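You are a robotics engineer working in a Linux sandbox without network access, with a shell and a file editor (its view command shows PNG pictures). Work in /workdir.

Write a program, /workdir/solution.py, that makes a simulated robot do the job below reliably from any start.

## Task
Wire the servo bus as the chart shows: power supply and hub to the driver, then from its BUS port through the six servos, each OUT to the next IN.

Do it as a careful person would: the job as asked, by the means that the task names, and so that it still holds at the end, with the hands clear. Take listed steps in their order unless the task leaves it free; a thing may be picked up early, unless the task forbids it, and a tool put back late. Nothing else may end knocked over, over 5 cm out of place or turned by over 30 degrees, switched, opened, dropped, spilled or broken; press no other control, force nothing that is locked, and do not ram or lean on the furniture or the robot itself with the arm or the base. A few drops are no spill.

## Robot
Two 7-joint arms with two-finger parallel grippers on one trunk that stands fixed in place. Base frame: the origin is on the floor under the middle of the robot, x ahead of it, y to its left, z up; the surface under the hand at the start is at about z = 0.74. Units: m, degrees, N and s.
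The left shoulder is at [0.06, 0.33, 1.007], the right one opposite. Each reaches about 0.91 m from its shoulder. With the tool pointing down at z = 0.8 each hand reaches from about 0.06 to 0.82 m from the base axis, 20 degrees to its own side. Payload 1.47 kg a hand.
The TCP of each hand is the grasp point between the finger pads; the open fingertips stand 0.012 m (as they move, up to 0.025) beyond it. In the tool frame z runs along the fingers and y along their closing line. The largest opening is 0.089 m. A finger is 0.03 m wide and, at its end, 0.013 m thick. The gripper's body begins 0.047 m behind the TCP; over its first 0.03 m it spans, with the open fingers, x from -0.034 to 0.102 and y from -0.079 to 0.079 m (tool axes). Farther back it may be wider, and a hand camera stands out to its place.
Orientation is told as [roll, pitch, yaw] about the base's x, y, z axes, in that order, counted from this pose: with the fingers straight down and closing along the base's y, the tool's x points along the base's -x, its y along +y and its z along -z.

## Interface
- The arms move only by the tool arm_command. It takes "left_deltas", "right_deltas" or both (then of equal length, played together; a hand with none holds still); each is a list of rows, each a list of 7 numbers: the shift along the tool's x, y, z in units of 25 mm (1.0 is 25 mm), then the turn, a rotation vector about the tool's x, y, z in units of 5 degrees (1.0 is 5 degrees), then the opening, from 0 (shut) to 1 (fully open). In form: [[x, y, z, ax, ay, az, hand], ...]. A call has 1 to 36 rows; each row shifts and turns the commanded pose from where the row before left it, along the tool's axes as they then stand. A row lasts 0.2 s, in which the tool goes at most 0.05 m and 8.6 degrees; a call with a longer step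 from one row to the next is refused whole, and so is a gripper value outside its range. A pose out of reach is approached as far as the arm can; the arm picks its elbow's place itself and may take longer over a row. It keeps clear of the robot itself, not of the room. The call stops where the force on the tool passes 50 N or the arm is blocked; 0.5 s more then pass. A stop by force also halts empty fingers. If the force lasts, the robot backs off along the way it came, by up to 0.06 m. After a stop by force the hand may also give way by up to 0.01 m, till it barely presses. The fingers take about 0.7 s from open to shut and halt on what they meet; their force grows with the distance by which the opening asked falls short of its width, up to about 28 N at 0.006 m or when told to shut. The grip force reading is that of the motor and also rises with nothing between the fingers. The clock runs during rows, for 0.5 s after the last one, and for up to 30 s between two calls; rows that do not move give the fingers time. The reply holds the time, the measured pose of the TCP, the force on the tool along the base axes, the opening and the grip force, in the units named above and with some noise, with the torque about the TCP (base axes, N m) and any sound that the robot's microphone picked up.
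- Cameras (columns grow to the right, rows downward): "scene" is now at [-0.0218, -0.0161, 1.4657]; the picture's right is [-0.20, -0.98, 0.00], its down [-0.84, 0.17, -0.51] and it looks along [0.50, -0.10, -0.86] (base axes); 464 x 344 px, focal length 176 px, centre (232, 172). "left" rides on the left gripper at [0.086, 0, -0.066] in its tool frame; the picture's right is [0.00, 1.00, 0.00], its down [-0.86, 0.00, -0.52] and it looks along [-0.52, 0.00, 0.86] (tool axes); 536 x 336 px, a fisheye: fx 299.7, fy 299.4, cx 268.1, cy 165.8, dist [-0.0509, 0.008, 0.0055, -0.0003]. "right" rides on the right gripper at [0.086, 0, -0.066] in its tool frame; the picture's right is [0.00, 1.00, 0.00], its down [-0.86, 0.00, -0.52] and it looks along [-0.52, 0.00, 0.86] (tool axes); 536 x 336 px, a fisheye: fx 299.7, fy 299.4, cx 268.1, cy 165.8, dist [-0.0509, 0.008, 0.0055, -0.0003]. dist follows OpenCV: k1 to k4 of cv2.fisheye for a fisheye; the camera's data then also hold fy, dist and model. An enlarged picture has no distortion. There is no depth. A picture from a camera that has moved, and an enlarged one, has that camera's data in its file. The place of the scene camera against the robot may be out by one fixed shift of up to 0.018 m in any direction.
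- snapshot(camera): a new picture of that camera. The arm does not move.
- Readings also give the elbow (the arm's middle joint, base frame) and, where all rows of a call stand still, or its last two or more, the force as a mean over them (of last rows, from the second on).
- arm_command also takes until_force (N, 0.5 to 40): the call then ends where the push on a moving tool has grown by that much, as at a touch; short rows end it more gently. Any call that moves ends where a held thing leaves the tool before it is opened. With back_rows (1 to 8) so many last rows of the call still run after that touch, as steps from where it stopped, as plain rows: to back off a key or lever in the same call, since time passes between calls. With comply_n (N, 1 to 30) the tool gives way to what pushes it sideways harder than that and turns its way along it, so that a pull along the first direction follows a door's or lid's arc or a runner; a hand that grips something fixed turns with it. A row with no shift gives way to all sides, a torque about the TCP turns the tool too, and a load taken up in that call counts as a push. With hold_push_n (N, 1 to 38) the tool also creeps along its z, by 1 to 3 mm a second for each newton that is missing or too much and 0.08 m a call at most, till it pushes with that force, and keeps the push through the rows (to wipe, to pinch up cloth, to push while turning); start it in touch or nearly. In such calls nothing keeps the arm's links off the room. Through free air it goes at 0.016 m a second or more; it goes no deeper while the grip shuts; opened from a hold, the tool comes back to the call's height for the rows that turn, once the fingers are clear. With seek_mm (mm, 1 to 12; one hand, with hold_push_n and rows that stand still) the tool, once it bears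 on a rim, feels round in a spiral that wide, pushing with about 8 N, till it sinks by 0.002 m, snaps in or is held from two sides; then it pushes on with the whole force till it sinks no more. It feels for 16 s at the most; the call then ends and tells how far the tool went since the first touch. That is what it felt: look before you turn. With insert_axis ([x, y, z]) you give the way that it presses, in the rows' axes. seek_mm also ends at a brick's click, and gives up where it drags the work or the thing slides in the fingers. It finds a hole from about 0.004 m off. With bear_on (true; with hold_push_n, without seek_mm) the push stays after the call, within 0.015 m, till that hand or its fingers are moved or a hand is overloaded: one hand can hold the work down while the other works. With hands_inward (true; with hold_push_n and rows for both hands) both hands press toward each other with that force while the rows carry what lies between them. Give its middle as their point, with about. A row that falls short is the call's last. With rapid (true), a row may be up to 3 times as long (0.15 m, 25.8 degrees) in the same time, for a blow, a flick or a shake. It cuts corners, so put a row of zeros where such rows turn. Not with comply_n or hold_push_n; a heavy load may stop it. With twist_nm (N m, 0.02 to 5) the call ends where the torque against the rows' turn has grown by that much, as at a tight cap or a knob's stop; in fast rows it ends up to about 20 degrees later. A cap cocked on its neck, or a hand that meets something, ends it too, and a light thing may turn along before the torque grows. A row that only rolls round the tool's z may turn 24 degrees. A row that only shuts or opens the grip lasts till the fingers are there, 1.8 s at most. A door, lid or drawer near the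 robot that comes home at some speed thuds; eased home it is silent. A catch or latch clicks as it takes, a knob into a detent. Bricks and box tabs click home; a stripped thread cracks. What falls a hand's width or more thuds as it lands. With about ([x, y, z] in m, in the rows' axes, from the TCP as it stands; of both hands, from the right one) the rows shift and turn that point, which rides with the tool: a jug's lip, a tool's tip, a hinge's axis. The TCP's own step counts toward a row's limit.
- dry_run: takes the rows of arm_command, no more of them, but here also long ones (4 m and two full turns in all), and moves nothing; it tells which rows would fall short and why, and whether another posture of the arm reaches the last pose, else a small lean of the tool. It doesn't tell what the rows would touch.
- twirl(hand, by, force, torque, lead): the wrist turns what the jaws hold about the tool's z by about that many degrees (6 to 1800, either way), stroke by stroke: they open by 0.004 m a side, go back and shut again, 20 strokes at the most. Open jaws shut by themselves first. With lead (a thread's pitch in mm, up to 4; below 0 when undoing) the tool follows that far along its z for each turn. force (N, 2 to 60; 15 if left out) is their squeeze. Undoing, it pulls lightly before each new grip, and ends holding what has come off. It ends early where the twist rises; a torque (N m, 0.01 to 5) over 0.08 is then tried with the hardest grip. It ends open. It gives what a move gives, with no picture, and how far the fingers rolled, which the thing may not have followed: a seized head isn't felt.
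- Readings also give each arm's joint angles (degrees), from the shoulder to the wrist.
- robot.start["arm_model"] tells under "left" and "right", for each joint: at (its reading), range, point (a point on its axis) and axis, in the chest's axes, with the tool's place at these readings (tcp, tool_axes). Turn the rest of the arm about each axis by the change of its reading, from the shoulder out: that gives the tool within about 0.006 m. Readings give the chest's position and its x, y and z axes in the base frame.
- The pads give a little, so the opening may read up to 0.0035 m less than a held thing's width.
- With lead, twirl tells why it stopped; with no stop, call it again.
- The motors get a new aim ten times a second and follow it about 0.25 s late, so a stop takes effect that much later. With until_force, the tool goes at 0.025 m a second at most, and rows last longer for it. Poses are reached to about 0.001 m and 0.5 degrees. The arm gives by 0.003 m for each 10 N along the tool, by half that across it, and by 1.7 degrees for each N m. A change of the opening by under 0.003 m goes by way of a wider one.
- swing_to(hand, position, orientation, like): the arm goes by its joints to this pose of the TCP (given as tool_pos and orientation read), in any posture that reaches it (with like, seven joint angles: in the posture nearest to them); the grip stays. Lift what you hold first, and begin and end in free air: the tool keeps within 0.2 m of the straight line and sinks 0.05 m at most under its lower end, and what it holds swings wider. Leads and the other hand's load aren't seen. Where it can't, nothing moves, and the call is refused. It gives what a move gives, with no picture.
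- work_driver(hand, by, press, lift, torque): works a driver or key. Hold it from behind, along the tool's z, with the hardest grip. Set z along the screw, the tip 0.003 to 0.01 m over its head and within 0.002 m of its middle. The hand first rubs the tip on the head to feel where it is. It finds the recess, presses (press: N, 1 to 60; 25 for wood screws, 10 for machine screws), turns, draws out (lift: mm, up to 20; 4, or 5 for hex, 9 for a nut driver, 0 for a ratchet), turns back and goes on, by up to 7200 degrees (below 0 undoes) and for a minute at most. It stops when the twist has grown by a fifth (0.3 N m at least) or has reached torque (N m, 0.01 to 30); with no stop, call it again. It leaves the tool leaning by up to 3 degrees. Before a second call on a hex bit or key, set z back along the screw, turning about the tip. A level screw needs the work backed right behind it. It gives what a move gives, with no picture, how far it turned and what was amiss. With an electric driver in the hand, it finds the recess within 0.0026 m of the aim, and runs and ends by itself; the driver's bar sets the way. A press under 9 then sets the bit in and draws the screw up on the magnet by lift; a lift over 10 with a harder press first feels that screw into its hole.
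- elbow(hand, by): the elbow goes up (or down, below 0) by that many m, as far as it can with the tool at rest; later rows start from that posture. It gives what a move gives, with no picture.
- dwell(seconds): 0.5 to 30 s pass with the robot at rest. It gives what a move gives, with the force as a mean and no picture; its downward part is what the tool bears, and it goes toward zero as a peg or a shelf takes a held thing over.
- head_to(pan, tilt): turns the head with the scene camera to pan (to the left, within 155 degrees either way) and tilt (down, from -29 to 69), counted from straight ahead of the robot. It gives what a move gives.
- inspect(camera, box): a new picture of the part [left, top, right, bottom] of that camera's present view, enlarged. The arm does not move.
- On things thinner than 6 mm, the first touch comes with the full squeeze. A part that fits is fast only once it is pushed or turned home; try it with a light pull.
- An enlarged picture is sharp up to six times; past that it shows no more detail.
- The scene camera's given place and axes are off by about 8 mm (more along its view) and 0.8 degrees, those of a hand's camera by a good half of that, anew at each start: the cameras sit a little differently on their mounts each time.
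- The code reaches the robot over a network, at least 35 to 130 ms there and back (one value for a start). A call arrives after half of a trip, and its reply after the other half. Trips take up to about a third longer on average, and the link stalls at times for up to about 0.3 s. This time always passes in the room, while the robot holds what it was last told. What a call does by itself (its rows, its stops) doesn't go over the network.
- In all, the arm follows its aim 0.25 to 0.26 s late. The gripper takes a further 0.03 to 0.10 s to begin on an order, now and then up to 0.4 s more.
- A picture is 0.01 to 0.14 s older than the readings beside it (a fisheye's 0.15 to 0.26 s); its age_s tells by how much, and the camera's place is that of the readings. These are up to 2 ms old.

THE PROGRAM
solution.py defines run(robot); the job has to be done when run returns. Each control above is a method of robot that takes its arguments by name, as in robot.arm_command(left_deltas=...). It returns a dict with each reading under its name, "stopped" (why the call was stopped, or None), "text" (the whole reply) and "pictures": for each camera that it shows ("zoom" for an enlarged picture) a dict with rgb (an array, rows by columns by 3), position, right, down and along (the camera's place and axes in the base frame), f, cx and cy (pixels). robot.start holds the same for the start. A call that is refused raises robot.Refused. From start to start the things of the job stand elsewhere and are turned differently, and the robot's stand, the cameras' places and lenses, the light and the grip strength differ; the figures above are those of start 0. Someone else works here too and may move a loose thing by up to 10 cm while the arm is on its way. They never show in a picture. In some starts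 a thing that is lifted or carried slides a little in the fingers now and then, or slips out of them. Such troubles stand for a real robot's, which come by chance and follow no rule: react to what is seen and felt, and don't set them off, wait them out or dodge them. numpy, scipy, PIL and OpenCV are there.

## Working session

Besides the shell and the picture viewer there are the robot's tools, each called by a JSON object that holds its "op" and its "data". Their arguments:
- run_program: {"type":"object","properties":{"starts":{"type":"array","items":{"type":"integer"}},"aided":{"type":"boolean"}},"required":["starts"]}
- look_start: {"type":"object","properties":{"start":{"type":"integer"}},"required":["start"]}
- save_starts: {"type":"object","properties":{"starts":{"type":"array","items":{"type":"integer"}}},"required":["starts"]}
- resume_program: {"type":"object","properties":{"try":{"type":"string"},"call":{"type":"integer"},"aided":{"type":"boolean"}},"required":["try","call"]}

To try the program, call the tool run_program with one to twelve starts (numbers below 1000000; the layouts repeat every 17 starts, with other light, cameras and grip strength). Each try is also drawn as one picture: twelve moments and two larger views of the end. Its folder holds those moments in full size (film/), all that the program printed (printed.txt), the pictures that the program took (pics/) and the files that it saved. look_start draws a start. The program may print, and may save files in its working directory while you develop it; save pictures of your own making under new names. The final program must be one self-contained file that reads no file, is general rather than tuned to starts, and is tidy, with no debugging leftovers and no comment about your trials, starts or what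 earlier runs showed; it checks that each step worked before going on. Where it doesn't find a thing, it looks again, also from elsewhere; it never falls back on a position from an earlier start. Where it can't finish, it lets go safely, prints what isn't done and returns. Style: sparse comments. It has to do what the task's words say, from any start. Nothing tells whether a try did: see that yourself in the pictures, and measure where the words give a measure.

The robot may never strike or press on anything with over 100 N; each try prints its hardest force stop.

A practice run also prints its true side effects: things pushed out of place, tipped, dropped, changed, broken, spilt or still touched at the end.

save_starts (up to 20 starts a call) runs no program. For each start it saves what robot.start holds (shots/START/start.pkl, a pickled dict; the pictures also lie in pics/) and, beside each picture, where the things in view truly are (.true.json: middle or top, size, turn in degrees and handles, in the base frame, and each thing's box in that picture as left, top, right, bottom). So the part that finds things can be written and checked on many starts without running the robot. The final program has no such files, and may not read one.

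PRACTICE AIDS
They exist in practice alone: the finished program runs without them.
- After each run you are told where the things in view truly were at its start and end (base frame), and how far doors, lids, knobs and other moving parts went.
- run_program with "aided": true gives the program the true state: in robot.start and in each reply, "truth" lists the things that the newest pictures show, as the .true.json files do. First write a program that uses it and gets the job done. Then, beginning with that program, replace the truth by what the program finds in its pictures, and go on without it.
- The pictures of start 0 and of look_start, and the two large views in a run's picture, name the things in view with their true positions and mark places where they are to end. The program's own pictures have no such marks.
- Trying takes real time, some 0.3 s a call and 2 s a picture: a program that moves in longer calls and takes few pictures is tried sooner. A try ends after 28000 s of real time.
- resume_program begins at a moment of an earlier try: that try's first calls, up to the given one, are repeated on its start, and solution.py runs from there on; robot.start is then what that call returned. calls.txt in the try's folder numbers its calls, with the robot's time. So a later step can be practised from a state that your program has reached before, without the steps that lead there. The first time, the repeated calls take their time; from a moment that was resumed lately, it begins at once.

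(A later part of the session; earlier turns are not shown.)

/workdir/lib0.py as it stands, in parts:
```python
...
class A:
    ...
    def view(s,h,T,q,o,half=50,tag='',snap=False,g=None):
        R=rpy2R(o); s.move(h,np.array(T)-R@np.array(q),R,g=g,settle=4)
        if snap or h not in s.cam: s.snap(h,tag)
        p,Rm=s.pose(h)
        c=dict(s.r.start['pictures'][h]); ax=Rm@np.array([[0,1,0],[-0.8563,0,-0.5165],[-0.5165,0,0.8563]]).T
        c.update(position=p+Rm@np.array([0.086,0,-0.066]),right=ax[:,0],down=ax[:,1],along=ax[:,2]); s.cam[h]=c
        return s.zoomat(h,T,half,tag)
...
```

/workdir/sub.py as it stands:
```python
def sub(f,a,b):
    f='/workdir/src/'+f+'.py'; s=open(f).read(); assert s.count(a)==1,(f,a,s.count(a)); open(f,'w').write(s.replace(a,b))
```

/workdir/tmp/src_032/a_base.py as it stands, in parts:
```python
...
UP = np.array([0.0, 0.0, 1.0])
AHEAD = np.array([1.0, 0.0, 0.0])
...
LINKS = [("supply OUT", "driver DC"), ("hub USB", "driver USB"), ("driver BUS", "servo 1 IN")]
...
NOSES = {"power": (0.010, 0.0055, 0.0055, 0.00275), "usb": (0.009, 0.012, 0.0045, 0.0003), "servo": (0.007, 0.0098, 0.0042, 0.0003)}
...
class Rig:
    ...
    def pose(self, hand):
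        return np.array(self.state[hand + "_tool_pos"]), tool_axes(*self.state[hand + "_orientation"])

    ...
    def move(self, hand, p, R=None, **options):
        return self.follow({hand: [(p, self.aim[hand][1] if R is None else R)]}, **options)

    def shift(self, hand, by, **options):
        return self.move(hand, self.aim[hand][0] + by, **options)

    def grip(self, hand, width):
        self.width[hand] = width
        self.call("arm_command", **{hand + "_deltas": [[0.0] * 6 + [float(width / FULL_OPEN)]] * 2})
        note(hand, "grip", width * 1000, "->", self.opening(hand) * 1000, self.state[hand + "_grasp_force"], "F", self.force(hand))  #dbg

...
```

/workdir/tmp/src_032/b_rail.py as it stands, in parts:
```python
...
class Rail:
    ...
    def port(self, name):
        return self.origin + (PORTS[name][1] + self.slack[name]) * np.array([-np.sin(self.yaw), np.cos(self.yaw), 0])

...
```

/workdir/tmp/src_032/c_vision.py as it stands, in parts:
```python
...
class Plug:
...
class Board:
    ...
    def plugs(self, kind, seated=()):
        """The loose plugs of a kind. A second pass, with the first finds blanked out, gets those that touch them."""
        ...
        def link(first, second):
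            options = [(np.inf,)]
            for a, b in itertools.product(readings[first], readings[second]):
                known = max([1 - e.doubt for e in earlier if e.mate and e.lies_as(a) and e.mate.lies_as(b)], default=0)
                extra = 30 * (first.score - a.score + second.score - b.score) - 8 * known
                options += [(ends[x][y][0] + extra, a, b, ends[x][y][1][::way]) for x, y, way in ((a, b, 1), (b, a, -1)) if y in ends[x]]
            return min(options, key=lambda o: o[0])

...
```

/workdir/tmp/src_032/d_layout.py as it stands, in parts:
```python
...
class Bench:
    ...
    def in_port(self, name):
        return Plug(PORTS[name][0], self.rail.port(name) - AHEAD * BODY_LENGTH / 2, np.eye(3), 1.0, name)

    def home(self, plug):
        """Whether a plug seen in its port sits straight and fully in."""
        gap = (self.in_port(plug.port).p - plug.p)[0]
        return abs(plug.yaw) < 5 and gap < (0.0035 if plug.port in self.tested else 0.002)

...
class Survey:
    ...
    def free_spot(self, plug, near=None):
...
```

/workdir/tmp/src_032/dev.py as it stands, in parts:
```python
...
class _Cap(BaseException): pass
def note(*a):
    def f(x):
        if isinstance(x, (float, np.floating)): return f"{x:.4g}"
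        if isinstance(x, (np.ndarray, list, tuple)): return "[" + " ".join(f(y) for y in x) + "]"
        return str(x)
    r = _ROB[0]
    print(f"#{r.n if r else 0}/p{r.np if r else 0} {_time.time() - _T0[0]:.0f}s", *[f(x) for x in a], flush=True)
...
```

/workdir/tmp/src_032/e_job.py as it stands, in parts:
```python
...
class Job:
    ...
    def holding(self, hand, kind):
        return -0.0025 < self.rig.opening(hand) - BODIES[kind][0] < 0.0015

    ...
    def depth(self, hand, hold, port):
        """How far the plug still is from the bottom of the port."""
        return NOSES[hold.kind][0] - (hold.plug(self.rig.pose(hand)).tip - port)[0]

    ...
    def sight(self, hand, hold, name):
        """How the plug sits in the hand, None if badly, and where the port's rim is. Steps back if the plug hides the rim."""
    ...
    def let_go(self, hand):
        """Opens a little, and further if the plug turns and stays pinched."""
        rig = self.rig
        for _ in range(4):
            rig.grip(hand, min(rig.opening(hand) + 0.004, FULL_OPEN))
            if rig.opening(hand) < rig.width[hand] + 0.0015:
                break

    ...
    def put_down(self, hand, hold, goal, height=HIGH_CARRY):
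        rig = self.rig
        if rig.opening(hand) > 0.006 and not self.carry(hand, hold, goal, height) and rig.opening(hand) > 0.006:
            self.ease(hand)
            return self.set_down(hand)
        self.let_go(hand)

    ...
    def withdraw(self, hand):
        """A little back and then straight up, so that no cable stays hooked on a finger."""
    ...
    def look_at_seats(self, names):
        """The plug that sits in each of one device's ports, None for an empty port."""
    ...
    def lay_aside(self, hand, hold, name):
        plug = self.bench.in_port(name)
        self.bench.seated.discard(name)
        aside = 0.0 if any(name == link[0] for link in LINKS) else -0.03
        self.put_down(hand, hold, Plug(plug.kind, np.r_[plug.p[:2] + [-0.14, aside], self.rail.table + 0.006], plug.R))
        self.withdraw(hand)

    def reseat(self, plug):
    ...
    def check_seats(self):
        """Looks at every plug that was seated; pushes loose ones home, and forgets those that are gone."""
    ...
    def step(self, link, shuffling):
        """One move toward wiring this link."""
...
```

```bash
cd /workdir && python3 - <<'E'
from sub import sub
sub('e_job', '''        self.view, self.earlier, self.misses, self.untaken = None, [], [], None
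''', '''        self.view, self.earlier, self.misses, self.untaken, self.unsure = None, [], [], None, set()
''')
sub('e_job', '''            self.put_down(hand, hold, view.free_spot(plug))
        self.withdraw(hand)
''', '''            self.lay_aside(hand, hold, goal.port, view.free_spot(plug))
        self.withdraw(hand)
''')
sub('e_job', '''        """The plug that sits in each of one device's ports, None for an empty port."""''',
 '''        """The plug that sits in each of one device's ports, None for an empty port. Leaves out those it cannot make out."""''')
sub('e_job', '''        return {n: found.get(n, self.bench.in_port(n)) for n in names}
''', '''        return found
''')
sub('e_job', '''bench.seated -= {n for n in names if not plugs[n]}''', '''bench.seated -= {n for n in plugs if not plugs[n]}''')
sub('e_job', '''    def lay_aside(self, hand, hold, name):
        plug = self.bench.in_port(name)
        self.bench.seated.discard(name)
        aside = 0.0 if any(name == link[0] for link in LINKS) else -0.03
        self.put_down(hand, hold, Plug(plug.kind, np.r_[plug.p[:2] + [-0.14, aside], self.rail.table + 0.006], plug.R))
''', '''    def lay_aside(self, hand, hold, name, spot=None):
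        """Lays down a plug from before this port. One that has left the fingers may still sit in the port."""
        plug = self.bench.in_port(name)
        self.bench.seated.discard(name)
        if not self.holding(hand, hold.kind):
            self.unsure.add(name)
        aside = 0.0 if any(name == link[0] for link in LINKS) else -0.03
        self.put_down(hand, hold, spot or Plug(plug.kind, np.r_[plug.p[:2] + [-0.14, aside], self.rail.table + 0.006], plug.R))
''')
sub('e_job', '''        self.withdraw(hand)
        self.bench.tested.add(plug.port)
''', '''        self.withdraw(hand)
        self.bench.seated.add(plug.port)
        self.bench.tested.add(plug.port)

    def reclaim(self, names):
        """Looks for a plug that left the fingers at one of these ports, and pushes it home. Returns whether there was one."""
        for name in sorted(self.unsure.intersection(names)):
            note("=== reclaim", name)  #dbg
            plug = self.look_at_seats([name]).get(name)
            if plug:
                self.reseat(plug)
                return True
            self.unsure.discard(name)
        return False
''')
sub('e_job', '''            self.step(link, shuffling=move < 12)
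''', '''            if not (move < 18 and self.reclaim(missing)):
                self.step(link, shuffling=move < 12)
''')
E
cat src/z_front.py; cat build.sh; cat ev.sh
```

```text
_take, _come, _shove, _wire = Job.take, Job.come_down, Job.shove, Job.wire
_S = {"n": 0, "fake": False, "links": 0}
_R = np.random.default_rng(5)
def _take2(self, hand, view, plug, pitch, tangled):
    _S["n"] += 1
    _S["fake"] = _S["n"] % 2 == 1 and not tangled and plug.tip[0] < self.rail.origin[0] - 0.04
    try:
        return _take(self, hand, view, plug, pitch, tangled)
    finally:
        _S["fake"] = False
def _come2(self, hand, p, R, slack):
    if not _S["fake"]: return _come(self, hand, p, R, slack)
    _come(self, hand, p + 0.009 * UP, R, slack)
    return False
def _shove2(self, hand, plug, p, R, slack, landings, short):
    if not _S["fake"]: return _shove(self, hand, plug, p, R, slack, landings, short)
    d = np.random.default_rng(int(abs(p[0]) * 1e7)).uniform(0.008, 0.026); v = d * euler(0, 0, plug.yaw)[:, 0]
    note("=== INJECT along", round(d * 1000, 1)); note("=== fake", round(d * 1000, 1))
    return _shove(self, hand, Plug(plug.kind, plug.p + v, plug.R), p + v, R, slack, [0.004], short)
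def _wire2(self, link):
    _S["links"] += 1
    if _S["links"] > 4: raise _Cap()
    _wire(self, link)
Job.take, Job.come_down, Job.shove, Job.wire = _take2, _come2, _shove2, _wire2
#!/bin/bash
# usage: build.sh parts...   (dev build)
cd /workdir; cat "$@" src/dev.py > solution.py; python3 -c "import ast;ast.parse(open('solution.py').read())"
#!/bin/bash
# ev.sh run : event summary
grep -E "===|FAIL|heard|Stopped|Not wired|CRASH|Error|REFUSED|rewound|sought|Trace|File|EASE|HOOKED|pulled|LAND" runs/$1/printed.txt | sed -E 's/\/p[0-9]+ [0-9]+s//; s/([0-9]{2,})\.[0-9]+/\1/g; s/ 74[0-9]\]/]/g; s/([0-9]\.[0-9])[0-9]+/\1/g; s/ trapped False//; s/ tries 0//; s/=== //; s/rewound ([a-z]+ -?1).*/rewound \1/' | cut -c1-${2:-130} | awk '/heard: snap/{printf " SNAP"; next} /rewound/{printf " RW"; next} {printf "\n%s",$0}'; echo
```

```bash
cd /workdir && cat > src/z_lost.py <<'E'

_insert, _wire = Job.insert, Job.wire
_S = {"done": set(), "links": 0}
def _insert2(self, hand, hold, name):
    rig = self.rig
    if name in _S["done"]:
        return _insert(self, hand, hold, name)
    _S["done"].add(name)
    R = np.random.default_rng(int(abs(self.rail.origin[0]) * 1e7) + len(_S["done"]))
    mode = R.choice(["half", "half", "full"])
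    if mode == "full":
        note("=== INJECT full", name)
        if not _insert(self, hand, hold, name): return False
    else:
        out = R.uniform(0.0025, NOSES[hold.kind][0] - 0.002)
        note("=== INJECT half", name, round(out * 1000, 1))
        hold, port = self.sight(hand, hold, name)
        if not hold: return False
        p, A = hold.pose(port - 0.004 * AHEAD)
        rig.move(hand, p + 0.5 * (rig.aim[hand][0] - rig.pose(hand)[0]), A, step=0.004, settle=1, until_force=8)
        rig.shift(hand, (self.depth(hand, hold, port) - out) * AHEAD, step=0.001, until_force=8)
        note("=== left at", self.depth(hand, hold, port) * 1000)
    self.let_go(hand)
    rig.shift(hand, 0.016 * UP, step=0.004, until_force=5)
    rig.grip(hand, 0.0)
    rig.shift(hand, -0.015 * AHEAD, step=0.004, until_force=5)
    return False
def _wire2(self, link):
    _S["links"] += 1
    if _S["links"] > 5:
        self.check_seats(); note("=== END", sorted(self.bench.seated))
        raise _Cap()
    _wire(self, link)
Job.insert, Job.wire = _insert2, _wire2
E
./build.sh src/{a_base,b_rail,c_vision,d_layout,e_job,z_lost}.py
```

```text
(no output)
```

{"op": "run_program", "data": {"starts": [157,161,165,159]}}

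```text
start 157: the program ran to its end; ended at 1014 s after 358 calls; force stops 0; side effects: none; picture: runs/034_start157/film.png
truly, at the start (base frame, m): power lead middle [0.602, 0.381, 0.743]; power plug middle [0.671, 0.439, 0.746], turned -65.0 degrees; power plug middle [0.692, 0.396, 0.746], turned -65.0 degrees; usb lead middle [0.514, 0.296, 0.743]; usb plug middle [0.596, 0.337, 0.746], turned -79.0 degrees; usb plug middle [0.605, 0.29, 0.746], turned -79.0 degrees; servo lead middle [0.621, 0.275, 0.743]; servo plug middle [0.681, 0.322, 0.746], turned -98.0 degrees; servo plug middle [0.675, 0.274, 0.746], turned -98.0 degrees; servo lead middle [0.568, 0.119, 0.743]; servo plug middle [0.637, 0.142, 0.746], turned -91.0 degrees; servo plug middle [0.636, 0.093, 0.746], turned -91.0 degrees; servo lead middle [0.566, 0.049, 0.743]; servo plug middle [0.638, 0.058, 0.746], turned -102.0 degrees; servo plug middle [0.628, 0.011, 0.746], turned -102.0 degrees; servo lead middle [0.585, -0.058, 0.743]
truly, at the end (base frame, m): power lead middle [0.616, 0.336, 0.744]; power plug middle [0.673, 0.437, 0.746], turned -46.0 degrees; power plug middle [0.707, 0.277, 0.767], turned -97.0 degrees; usb lead middle [0.44, 0.287, 0.742]; usb plug middle [0.543, 0.294, 0.746], turned -96.0 degrees; usb plug middle [0.478, 0.192, 0.746], turned -147.0 degrees; servo lead middle [0.472, 0.158, 0.743]; servo plug middle [0.537, 0.201, 0.746], turned -97.0 degrees; servo plug middle [0.521, 0.161, 0.746], turned -94.0 degrees; servo lead middle [0.568, 0.119, 0.743]; servo plug middle [0.637, 0.142, 0.746], turned -91.0 degrees; servo plug middle [0.636, 0.093, 0.746], turned -91.0 degrees; servo lead middle [0.566, 0.049, 0.743]; servo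 plug middle [0.638, 0.058, 0.746], turned -102.0 degrees; servo plug middle [0.628, 0.011, 0.746], turned -102.0 degrees; servo lead middle [0.585, -0.058, 0.743]

start 161: the program ran to its end; ended at 1848 s after 832 calls; force stops 1, the hardest at 50 N; side effects: none; picture: runs/034_start161/film.png
truly, at the start (base frame, m): power lead middle [0.323, 0.302, 0.743]; power plug middle [0.414, 0.309, 0.746], turned -101.0 degrees; power plug middle [0.404, 0.262, 0.746], turned -101.0 degrees; usb lead middle [0.367, 0.182, 0.743]; usb plug middle [0.451, 0.218, 0.746], turned -82.0 degrees; usb plug middle [0.457, 0.171, 0.746], turned -82.0 degrees; servo lead middle [0.332, 0.083, 0.743]; servo plug middle [0.382, 0.137, 0.746], turned -62.0 degrees; servo plug middle [0.405, 0.095, 0.746], turned -62.0 degrees; servo lead middle [0.393, 0.043, 0.743]; servo plug middle [0.459, 0.074, 0.746], turned -84.0 degrees; servo plug middle [0.464, 0.026, 0.746], turned -84.0 degrees; servo lead middle [0.292, -0.117, 0.743]; servo plug middle [0.348, -0.071, 0.746], turned -69.0 degrees; servo plug middle [0.365, -0.115, 0.746], turned -69.0 degrees; servo lead middle [0.334, -0.179, 0.743]
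truly, at the end (base frame, m): power lead middle [0.433, 0.247, 0.757]; power plug middle [0.513, 0.319, 0.774], turned -87.0 degrees; power plug middle [0.513, 0.176, 0.774], turned -93.0 degrees; usb lead middle [0.43, 0.192, 0.758]; usb plug middle [0.514, 0.24, 0.774], turned -90.0 degrees; usb plug middle [0.514, 0.135, 0.774], turned -90.0 degrees; servo lead middle [0.444, -0.03, 0.767]; servo plug middle [0.512, 0.0, 0.774], turned -89.0 degrees; servo plug middle [0.512, -0.06, 0.773], turned -89.0 degrees; servo lead middle [0.445, 0.062, 0.765]; servo plug middle [0.512, 0.095, 0.774], turned -90.0 degrees; servo plug middle [0.512, 0.029, 0.773], turned -90.0 degrees; servo lead middle [0.446, -0.11, 0.779]; servo plug middle [0.512, -0.088, 0.774], turned -89.0 degrees; servo plug middle [0.512, -0.147, 0.774], turned -90.0 degrees; servo lead middle [0.347, -0.175, 0.743]

start 165: the program ran to its end; ended at 1729 s after 816 calls; force stops 0; side effects: none; picture: runs/034_start165/film.png
truly, at the start (base frame, m): power lead middle [0.34, 0.183, 0.743]; power plug middle [0.429, 0.203, 0.746], turned -93.0 degrees; power plug middle [0.427, 0.155, 0.746], turned -93.0 degrees; usb lead middle [0.337, 0.072, 0.743]; usb plug middle [0.42, 0.107, 0.746], turned -83.0 degrees; usb plug middle [0.428, 0.058, 0.746], turned -83.0 degrees; servo lead middle [0.452, 0.069, 0.743]; servo plug middle [0.497, 0.126, 0.746], turned -57.0 degrees; servo plug middle [0.523, 0.086, 0.746], turned -57.0 degrees; servo lead middle [0.347, -0.034, 0.743]; servo plug middle [0.406, 0.009, 0.746], turned -72.0 degrees; servo plug middle [0.42, -0.037, 0.746], turned -72.0 degrees; servo lead middle [0.447, -0.126, 0.743]; servo plug middle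 [0.514, -0.097, 0.746], turned -86.0 degrees; servo plug middle [0.518, -0.145, 0.746], turned -86.0 degrees; servo lead middle [0.37, -0.268, 0.743]
truly, at the end (base frame, m): power lead middle [0.484, 0.197, 0.76]; power plug middle [0.564, 0.27, 0.774], turned -90.0 degrees; power plug middle [0.564, 0.125, 0.774], turned -90.0 degrees; usb lead middle [0.479, 0.137, 0.76]; usb plug middle [0.563, 0.19, 0.774], turned -88.0 degrees; usb plug middle [0.564, 0.085, 0.774], turned -90.0 degrees; servo lead middle [0.494, 0.014, 0.77]; servo plug middle [0.561, 0.045, 0.772], turned -90.0 degrees; servo plug middle [0.562, -0.021, 0.774], turned -91.0 degrees; servo lead middle [0.347, -0.035, 0.743]; servo plug middle [0.404, 0.008, 0.746], turned -72.0 degrees; servo plug middle [0.42, -0.037, 0.746], turned -72.0 degrees; servo lead middle [0.494, -0.077, 0.761]; servo plug middle [0.562, -0.049, 0.773], turned -90.0 degrees; servo plug middle [0.562, -0.108, 0.773], turned -95.0 degrees; servo lead middle [0.367, -0.274, 0.743]

start 159: the program ran to its end; ended at 1767 s after 771 calls; force stops 0; side effects: none; picture: runs/034_start159/film.png
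truly, at the start (base frame, m): power lead middle [0.514, 0.336, 0.743]; power plug middle [0.604, 0.325, 0.746], turned -112.0 degrees; power plug middle [0.586, 0.28, 0.746], turned -112.0 degrees; usb lead middle [0.511, 0.149, 0.743]; usb plug middle [0.593, 0.187, 0.746], turned -81.0 degrees; usb plug middle [0.601, 0.14, 0.746], turned -81.0 degrees; servo lead middle [0.576, 0.046, 0.743]; servo plug middle [0.644, 0.074, 0.746], turned -86.0 degrees; servo plug middle [0.647, 0.026, 0.746], turned -86.0 degrees; servo lead middle [0.565, -0.04, 0.743]; servo plug middle [0.637, -0.028, 0.746], turned -100.0 degrees; servo plug middle [0.629, -0.076, 0.746], turned -100.0 degrees; servo lead middle [0.433, -0.139, 0.743]; servo plug middle [0.488, -0.091, 0.746], turned -68.0 degrees; servo plug middle [0.506, -0.136, 0.746], turned -68.0 degrees; servo lead middle [0.523, -0.239, 0.743]
truly, at the end (base frame, m): power lead middle [0.584, 0.197, 0.759]; power plug middle [0.664, 0.27, 0.774], turned -90.0 degrees; power plug middle [0.664, 0.125, 0.774], turned -90.0 degrees; usb lead middle [0.579, 0.137, 0.759]; usb plug middle [0.664, 0.189, 0.774], turned -90.0 degrees; usb plug middle [0.663, 0.085, 0.774], turned -90.0 degrees; servo lead middle [0.596, 0.01, 0.763]; servo plug middle [0.662, 0.045, 0.774], turned -90.0 degrees; servo plug middle [0.662, -0.021, 0.773], turned -90.0 degrees; servo lead middle [0.595, -0.078, 0.765]; servo plug middle [0.662, -0.049, 0.774], turned -90.0 degrees; servo plug middle [0.662, -0.11, 0.773], turned -90.0 degrees; servo lead middle [0.431, -0.138, 0.743]; servo plug middle [0.489, -0.09, 0.746], turned -68.0 degrees; servo plug middle [0.503, -0.14, 0.746], turned -69.0 degrees; servo lead middle [0.639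, -0.164, 0.806]
```

```bash
cd /workdir; for r in runs/034_*; do echo "== ${r#runs/}"; ./ev.sh ${r#runs/} 110 | sed 's/ RW//g' | grep -v "^$" | head -70; done | cut -c1-150
```

```text
== 034_start157
#54 plug [605 288] 10 -> [544 244]
#70 plug [595 336] 12 -> [544 292]
#86 plug [675 273] -6 -> [520 160]
#101 plug [691 393] 24 -> driver DC
#111 INJECT half driver DC 6.1
#114 left at 6.8
#118 FAIL insert
#120 reclaim driver DC
#235 Traceback (most recent call last):
  File "solution.py", line 1742, in run
  File "solution.py", line 1724, in wire_all
  File "solution.py", line 1784, in _wire2
  File "solution.py", line 1701, in wire
  File "solution.py", line 1681, in step
#356 Traceback (most recent call last):
  File "solution.py", line 1742, in run
  File "solution.py", line 1724, in wire_all
  File "solution.py", line 1784, in _wire2
  File "solution.py", line 1701, in wire
  File "solution.py", line 1681, in step
Not wired: supply OUT to driver DC.
Not wired: hub USB to driver USB.
Not wired: driver BUS to servo 1 IN.
Not wired: servo 1 OUT to servo 2 IN.
Not wired: servo 2 OUT to servo 3 IN.
Not wired: servo 3 OUT to servo 4 IN.
Not wired: servo 4 OUT to servo 5 IN.
Not wired: servo 5 OUT to servo 6 IN.
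== 034_start159
#63 plug [599 138] 8 -> [505 83]
#77 plug [589 186] 0 -> [517 119]
#93 plug [582 280] -22 -> driver DC
#103 INJECT half driver DC 4.2
#106 left at 6.5
#110 FAIL insert
#112 reclaim driver DC
#118 plug [606 301] 56 -> supply OUT
#127 INJECT full supply OUT SNAP
#134 FAIL insert
#136 reclaim supply OUT
#139 reseat supply OUT
#148 pulled 0.4 stopped in row 7 (left hand): the force on the tool changed by as much as was asked; the comma
#154 plug [652 134] -30 -> driver DC SNAP
#173 plug [646 25] 2 -> [493 -4.8]
#188 plug [515 119] -2 -> hub USB
#198 INJECT full hub USB SNAP
#205 FAIL insert
#207 reclaim hub USB
#210 reseat hub USB
#219 pulled -1.0 stopped in row 6 (left hand): the force on the tool changed by as much as was asked; the comm
#225 plug [539 71] -66 -> driver USB
#235 INJECT half driver USB 6.9
#238 left at 6.6
#242 FAIL insert
#244 reclaim driver USB
#251 plug [653 90] -18 -> driver USB trapped True
#252 tow [653 90] -18 at [611 103] -18 by [-64 5]
#261 plug [587 90] -38 -> driver USB SNAP
#279 plug [627 -76] -10 -> [577 -108]
#294 plug [611 -39] -4 -> [589 -66]
#308 plug [547 41] -10 -> driver BUS
#318 INJECT half driver BUS 3.6
#321 left at 5.2
#325 FAIL insert
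#327 reclaim driver BUS
#333 plug [646 45] -24 -> [589 41] trapped True
#334 tow [646 45] -24 at [606 63] -24 by [-57 8]
#343 plug [589 53] -20 -> driver BUS SNAP
#362 plug [529 -25] -72 -> servo 1 IN
#373 INJECT half servo 1 IN 4.4
#376 left at 5.1
#380 FAIL insert
#382 reclaim servo 1 IN
#388 plug [650 3.6] 22 -> servo 1 IN trapped True
#389 tow [650 3.6] 22 at [626 -5.7] 17 by [-61 -22]
#398 plug [586 -32] -24 -> servo 1 IN SNAP
#418 plug [600 -65] -16 -> servo 1 OUT
#427 INJECT full servo 1 OUT SNAP
#434 FAIL insert
#436 reclaim servo 1 OUT
#439 reseat servo 1 OUT
#449 pulled -1.5 stopped in row 6 (left hand): the force on the tool changed by as much as was asked; the comm
#456 plug [603 -127] -44 -> servo 2 IN
#465 INJECT half servo 2 IN 4
#468 left at 4.4
#472 FAIL insert
#474 reclaim servo 2 IN
#480 plug [657 -90] 0 -> servo 2 IN trapped True
#481 tow [657 -90] 0 at [633 -91] 0.6 by [-68 -19]
#490 plug [579 -129] -46 -> servo 2 IN SNAP
#512 plug [575 -189] 24 -> servo 2 OUT
#521 INJECT half servo 2 OUT 3.2
#524 left at 5.5
#528 FAIL insert
#530 reclaim servo 2 OUT
#533 reseat servo 2 OUT
#553 sought [651 -138 788] None
#561 sought [653 -137 790] stopped in row 3 (right hand): it sank and bears again, or is held from two sides; 
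#567 reclaim servo 2 OUT
== 034_start161
#56 plug [455 168] 6 -> [331 144]
#70 plug [435 216] -14 -> [343 192]
#86 plug [410 307] -12 -> supply OUT
#95 INJECT half supply OUT 5.7
#98 left at 6.1
#102 FAIL insert
#104 reclaim supply OUT
#110 plug [493 316] -28 -> supply OUT SNAP
#129 plug [418 240] -56 -> driver DC
#140 INJECT half driver DC 3.7
#143 left at 5.3
#147 FAIL insert
#149 reclaim driver DC
#177 plug [516 174] -20 -> driver DC
#178 tow [516 174] -20 at [494 182] -21 by [-77 42]
#184 plug [506 183] -34 -> driver DC
#185 tow [506 183] -34 at [483 198] -30 by [-67 33]
#194 plug [439 214] -46 -> driver DC SNAP
#216 plug [402 92] 28 -> [319 56]
#232 plug [343 192] -16 -> hub USB
#242 INJECT half hub USB 5.7
#245 left at 6.8
#249 FAIL insert
#251 reclaim hub USB
#257 plug [498 239] -14 -> [331 312] trapped True
#258 tow [498 239] -14 at [361 303] 22 by [-107 -71]
#267 plug [403 238] -4 -> [331 240] trapped True
#268 tow [403 238] -4 at [347 245] -14 by [-72 14]
#277 plug [330 246] -14 -> hub USB SNAP
#296 plug [327 141] -30 -> driver USB
#308 INJECT full driver USB SNAP
#315 FAIL insert
#317 reclaim driver USB
#320 reseat driver USB
#330 pulled -0.6 stopped in row 9 (right hand): the force on the tool changed by as much as was asked; the com
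#337 plug [456 72] 4 -> driver BUS
#346 INJECT half driver BUS 3.3
#349 left at 3.7
#353 FAIL insert
#355 reclaim driver BUS
#358 reseat driver BUS
#367 reclaim driver BUS
#374 plug [500 82] -22 -> driver BUS SNAP
#397 plug [474 23] -28 -> servo 1 IN
#406 INJECT full servo 1 IN SNAP
#413 FAIL insert
#415 reclaim servo 1 IN
#418 reseat servo 1 IN
#428 pulled 0.1 stopped in row 6 (right hand): the force on the tool changed by as much as was asked; the comm
#434 plug [334 57] -28 -> [319 -41]
#448 plug [319 65] 30 -> servo 1 OUT
#458 INJECT half servo 1 OUT 2.6
#461 left at 4.2
#465 FAIL insert
#467 reclaim servo 1 OUT
#470 reseat servo 1 OUT
#477 reclaim servo 1 OUT
#480 reseat servo 1 OUT
#486 reclaim servo 1 OUT
#489 reseat servo 1 OUT
#495 reclaim servo 1 OUT
#498 reseat servo 1 OUT
#504 reclaim servo 1 OUT
#507 reseat servo 1 OUT
#516 reclaim servo 1 OUT
#522 plug [500 -5.0] -26 -> [475 -144] trapped True
#523 tow [500 -5.0] -26 at [455 21] -48 by [-73 -7]
#531 plug [490 -11] -34 -> [475 -132] trapped True
#532 tow [490 -11] -34 at [437 37] -34 by [-51 -1]
#542 plug [490 -5.0] -30 -> [475 -132] trapped True tries 1
== 034_start165
#42 REFUSED swing_to it found no way there; nothing moved
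#57 plug [522 83] 30 -> [489 -13]
#71 plug [502 4.4] -14 -> [489 -13]
#85 plug [496 122] 34 -> [489 34]
#99 plug [423 153] -2 -> driver DC
#108 INJECT half driver DC 5.1
#111 left at 6.2
#115 FAIL insert
#117 reclaim driver DC
#143 plug [566 111] 6 -> driver DC
#144 tow [566 111] 6 at [541 109] 2.3 by [-77 19]
#150 plug [556 109] 12 -> driver DC SNAP
#171 plug [451 215] 64 -> supply OUT
#180 INJECT half supply OUT 6
#183 left at 6.8
#187 FAIL insert
#189 reclaim supply OUT
#195 plug [555 243] 28 -> supply OUT SNAP
#216 plug [419 104] 4 -> hub USB
#228 INJECT half hub USB 4.2
#231 left at 5.0
#235 FAIL insert
#237 reclaim hub USB
#240 reseat hub USB
#249 reclaim hub USB
#253 reseat hub USB
#263 pulled 0.6 stopped in row 9 (right hand): the held thing left the tool; the commanded pose is now the mea
#270 plug [439 44] -66 -> driver USB
#282 INJECT full driver USB SNAP
#289 FAIL insert
#291 reclaim driver USB
#295 reseat driver USB
#304 pulled 0.0 stopped in row 8 (left hand): the force on the tool changed by as much as was asked; the comma
#310 plug [499 39] -18 -> driver BUS
#319 INJECT half driver BUS 3.8
#322 left at 4.3
#326 FAIL insert
#328 reclaim driver BUS
#331 reseat driver BUS SNAP
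#350 sought [559 45 800] stopped in row 3 (right hand): it sank and bears again, or is held from two sides; th
#356 plug [528 -16] -18 -> servo 1 IN
#365 INJECT full servo 1 IN SNAP
#372 FAIL insert
#374 reclaim servo 1 IN
#377 reseat servo 1 IN
#387 pulled 0.6 stopped in row 9 (left hand): the force on the tool changed by as much as was asked; the comma
#394 plug [513 -97] 4 -> servo 1 OUT
#403 INJECT half servo 1 OUT 4.3
#406 left at 5.2
#410 FAIL insert
#412 reclaim servo 1 OUT
#415 reseat servo 1 OUT SNAP
#436 sought [556 -48 800] stopped in row 3 (left hand): it sank and bears again, or is held from two sides; th
#443 plug [523 -139] -36 -> servo 2 IN
#452 INJECT full servo 2 IN SNAP
#459 FAIL insert
#461 reclaim servo 2 IN
#464 reseat servo 2 IN
#474 pulled -1.1 stopped in row 2 (left hand): the force on the tool changed by as much as was asked; the comm
#481 plug [532 -192] 2 -> servo 2 OUT
#490 INJECT half servo 2 OUT 4.3
#493 left at 4.9
#497 FAIL insert
#499 reclaim servo 2 OUT
#502 reseat servo 2 OUT
#509 reclaim servo 2 OUT
#513 reseat servo 2 OUT
#520 reclaim servo 2 OUT
#524 reseat servo 2 OUT
#539 reclaim servo 2 OUT
```

```bash
cd /workdir; ls; ls src tmp | head -80; wc -l src/*.py; cat final.sh mk.sh build.sh
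```

```text
bm.py
build.sh
col.py
cr.sh
cw.sh
endv.py
ev.sh
ev2.sh
final.sh
fm.py
geo1.py
geo2.py
geo3.py
geo4.py
geo5.py
geo6.py
j7.py
kin0.py
lg.sh
lib0.py
mk.sh
mkres.py
mont.py
off.py
ortho0.py
pics
rp.py
runs
shots
showlog.py
solution.py
src
st.py
start0
sub.py
t1.py
t10.py
t11.py
t12.py
t13.py
t14.py
t15.py
t16.py
t17.py
t18.py
t19.py
t2.py
t20.py
t21.py
t22.py
t23.py
t24.py
t25.py
t26.py
t27.py
t28.py
t29.py
t3.py
t30.py
t31.py
t32.py
t33.py
t4.py
t5.py
t6.py
t7.py
t8.py
t9.py
tmp
viz.py
src:
a_base.py
b_rail.py
c_vision.py
d_layout.py
dev.py
e_job.py
stress.py
z_cross.py
z_crowd.py
z_dry.py
z_front.py
z_geo.py
z_lost.py
z_resume.py
z_survey.py

tmp:
_sol.py
a.png
a.txt
b.png
b.txt
boards_011_start0.pkl
boards_011_start1.pkl
boards_011_start2.pkl
boards_011_start4.pkl
boards_012_start1.pkl
boards_012_start4.pkl
boards_012_start5.pkl
boards_012_start6.pkl
boards_014_start10.pkl
boards_014_start11.pkl
boards_014_start12.pkl
boards_014_start13.pkl
boards_014_start14.pkl
boards_014_start15.pkl
boards_014_start16.pkl
boards_014_start2.pkl
boards_014_start3.pkl
boards_014_start7.pkl
boards_014_start8.pkl
boards_014_start9.pkl
boards_015_start17.pkl
boards_015_start18.pkl
boards_015_start19.pkl
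boards_015_start20.pkl
boards_015_start21.pkl
boards_015_start22.pkl
boards_015_start23.pkl
boards_015_start27.pkl
boards_015_start29.pkl
boards_015_start31.pkl
boards_015_start32.pkl
boards_015_start33.pkl
chk.py
final_021.py
final_032.py
fit_dc.png
fit_servo.png
fit_usb.png
fits_012_start2.pkl
he0.pkl
he_left.npy
joints.pkl
m.jpg
m.png
m1.jpg
m2.png
o0.png
o1.png
o2.png
rail_023_start135.pkl
railpics.pkl
sc0.png
sc1.png
sc2.png
sight_007_start0.pkl
sight_007_start1.pkl
sight_007_start4.pkl
   264 src/a_base.py
   129 src/b_rail.py
   333 src/c_vision.py
   251 src/d_layout.py
    72 src/dev.py
   774 src/e_job.py
    29 src/stress.py
    37 src/z_cross.py
    31 src/z_crowd.py
     9 src/z_dry.py
    25 src/z_front.py
    36 src/z_geo.py
    34 src/z_lost.py
    19 src/z_resume.py
    33 src/z_survey.py
  2076 total
#!/bin/bash
cd /workdir
cat src/{a_base,b_rail,c_vision,d_layout,e_job}.py | grep -v '#dbg$' > ${1:-solution.py}
python3 - ${1:-solution.py} <<'P'
import ast, sys, builtins, collections
src=open(sys.argv[1]).read(); t=ast.parse(src)
loads=collections.Counter(n.id for n in ast.walk(t) if isinstance(n,ast.Name) and isinstance(n.ctx,ast.Load))
attrs=collections.Counter(n.attr for n in ast.walk(t) if isinstance(n,ast.Attribute) and isinstance(n.ctx,ast.Load))
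stores={n.id for n in ast.walk(t) if isinstance(n,ast.Name) and isinstance(n.ctx,ast.Store)}|{n.arg for n in ast.walk(t) if isinstance(n,ast.arg)}
defs={n.name for n in ast.walk(t) if isinstance(n,(ast.FunctionDef,ast.ClassDef))}
imps={(a.asname or a.name) for n in ast.walk(t) if isinstance(n,(ast.Import,ast.ImportFrom)) for a in n.names}
exc={n.name for n in ast.walk(t) if isinstance(n,ast.ExceptHandler)}
print("undefined",[n for n in loads if n not in stores|defs|imps|exc and not hasattr(builtins,n)])
print("unused defs",[d for d in defs|imps if not loads[d] and not attrs[d] and d not in("__init__","run")])
print("unused attrs",{n.attr for n in ast.walk(t) if isinstance(n,ast.Attribute) and isinstance(n.ctx,ast.Store) and not attrs[n.attr]})
for f in ast.walk(t):
    if isinstance(f,(ast.FunctionDef,ast.Module)):
        l={n.id for n in ast.walk(f) if isinstance(n,ast.Name) and isinstance(n.ctx,ast.Load)}
        s={n.id for n in ast.walk(f) if isinstance(n,ast.Name) and isinstance(n.ctx,ast.Store)}|({a.arg for a in f.args.args} if isinstance(f,ast.FunctionDef) else set())
        u=s-l-{"_","self"}
        if u: print("unused in",getattr(f,"name","module"),u)
print("lines",len(src.split("\n")),"longest",max(map(len,src.split("\n"))), "over 140:",sum(len(l)>140 for l in src.split("\n")))
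P
./build.sh src/a_base.py src/b_rail.py src/c_vision.py src/d_layout.py src/e_job.py
#!/bin/bash
# usage: build.sh parts...   (dev build)
cd /workdir; cat "$@" src/dev.py > solution.py; python3 -c "import ast;ast.parse(open('solution.py').read())"
```

```bash
cd /workdir; diff -ru tmp/src_032 src | head -300
```

```text
diff -ru tmp/src_032/e_job.py src/e_job.py
--- tmp/src_032/e_job.py	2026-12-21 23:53:35.292312111 +0000
+++ src/e_job.py	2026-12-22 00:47:29.097212340 +0000
@@ -51,7 +51,7 @@
 class Job:
     def __init__(self, robot):
         self.rig, self.rail, self.bench, self.active = Rig(robot), None, None, None
-        self.view, self.earlier, self.misses, self.untaken = None, [], [], None
+        self.view, self.earlier, self.misses, self.untaken, self.unsure = None, [], [], None, set()
         self.sounds_known = self.uncrossings = self.searches = 0
 
     # Moving about
@@ -552,13 +552,13 @@
         elif hold:
             note("FAIL insert")  #dbg
             self.misses.append((hand, goal.port))
-            self.put_down(hand, hold, view.free_spot(plug))
+            self.lay_aside(hand, hold, goal.port, view.free_spot(plug))
         self.withdraw(hand)
 
     # Checking the plugs in their ports
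 
     def look_at_seats(self, names):
-        """The plug that sits in each of one device's ports, None for an empty port."""
+        """The plug that sits in each of one device's ports, None for an empty port. Leaves out those it cannot make out."""
         rig, rail, found = self.rig, self.rail, {}
         middle = np.mean([rail.port(n) for n in names], 0)
         for hand, pitch in itertools.product(self.hands_for(middle[1]), (0, -10, -20)):
@@ -577,7 +577,7 @@
                     found[name] = plug if plug and plug.score > 0.65 else None
                 note("seat", name, *(((self.bench.in_port(name).p - plug.p) * 1000, "yaw", plug.yaw, "tilt", plug.tilt, "score", plug.score) if plug else ()), "rim", rim)  #dbg
                 debug_fit(picture, plug or self.bench.in_port(name), name)  #dbg
-        return {n: found.get(n, self.bench.in_port(n)) for n in names}
+        return found
 
     def grip_seated(self, plug):
         """Grips a plug in its port, the further back the more it sits askew."""
@@ -594,11 +594,14 @@
             self.withdraw(hand)
         return hand, hold
 
-    def lay_aside(self, hand, hold, name):
+    def lay_aside(self, hand, hold, name, spot=None):
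+        """Lays down a plug from before this port. One that has left the fingers may still sit in the port."""
         plug = self.bench.in_port(name)
         self.bench.seated.discard(name)
+        if not self.holding(hand, hold.kind):
+            self.unsure.add(name)
         aside = 0.0 if any(name == link[0] for link in LINKS) else -0.03
-        self.put_down(hand, hold, Plug(plug.kind, np.r_[plug.p[:2] + [-0.14, aside], self.rail.table + 0.006], plug.R))
+        self.put_down(hand, hold, spot or Plug(plug.kind, np.r_[plug.p[:2] + [-0.14, aside], self.rail.table + 0.006], plug.R))
         self.withdraw(hand)
 
     def reseat(self, plug):
@@ -615,8 +618,20 @@
                 return self.lay_aside(hand, hold, plug.port)
         self.let_go(hand)
         self.withdraw(hand)
+        self.bench.seated.add(plug.port)
         self.bench.tested.add(plug.port)
 
+    def reclaim(self, names):
+        """Looks for a plug that left the fingers at one of these ports, and pushes it home. Returns whether there was one."""
+        for name in sorted(self.unsure.intersection(names)):
+            note("=== reclaim", name)  #dbg
+            plug = self.look_at_seats([name]).get(name)
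+            if plug:
+                self.reseat(plug)
+                return True
+            self.unsure.discard(name)
+        return False
+
     def check_seats(self):
         """Looks at every plug that was seated; pushes loose ones home, and forgets those that are gone."""
         bench = self.bench
@@ -627,7 +642,7 @@
         for names in sorted(groups, key=lambda g: -PORTS[g[0]][1]):
             for _ in range(3):
                 plugs = self.look_at_seats(names)
-                bench.seated -= {n for n in names if not plugs[n]}
+                bench.seated -= {n for n in plugs if not plugs[n]}
                 loose = [p for p in plugs.values() if p and not bench.home(p)]
                 for plug in loose:
                     self.reseat(plug)
@@ -705,7 +720,8 @@
         bench, self.uncrossings, self.searches = self.bench, 0, 0
         for move in range(24):
             missing = [n for n in link if n not in bench.seated]
-            self.step(link, shuffling=move < 12)
+            if not (move < 18 and self.reclaim(missing)):
+                self.step(link, shuffling=move < 12)
             if self.rig.heard("pop", self.sounds_known):
                 self.check_seats()
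             if link in bench.wired():
Only in src: z_lost.py
```

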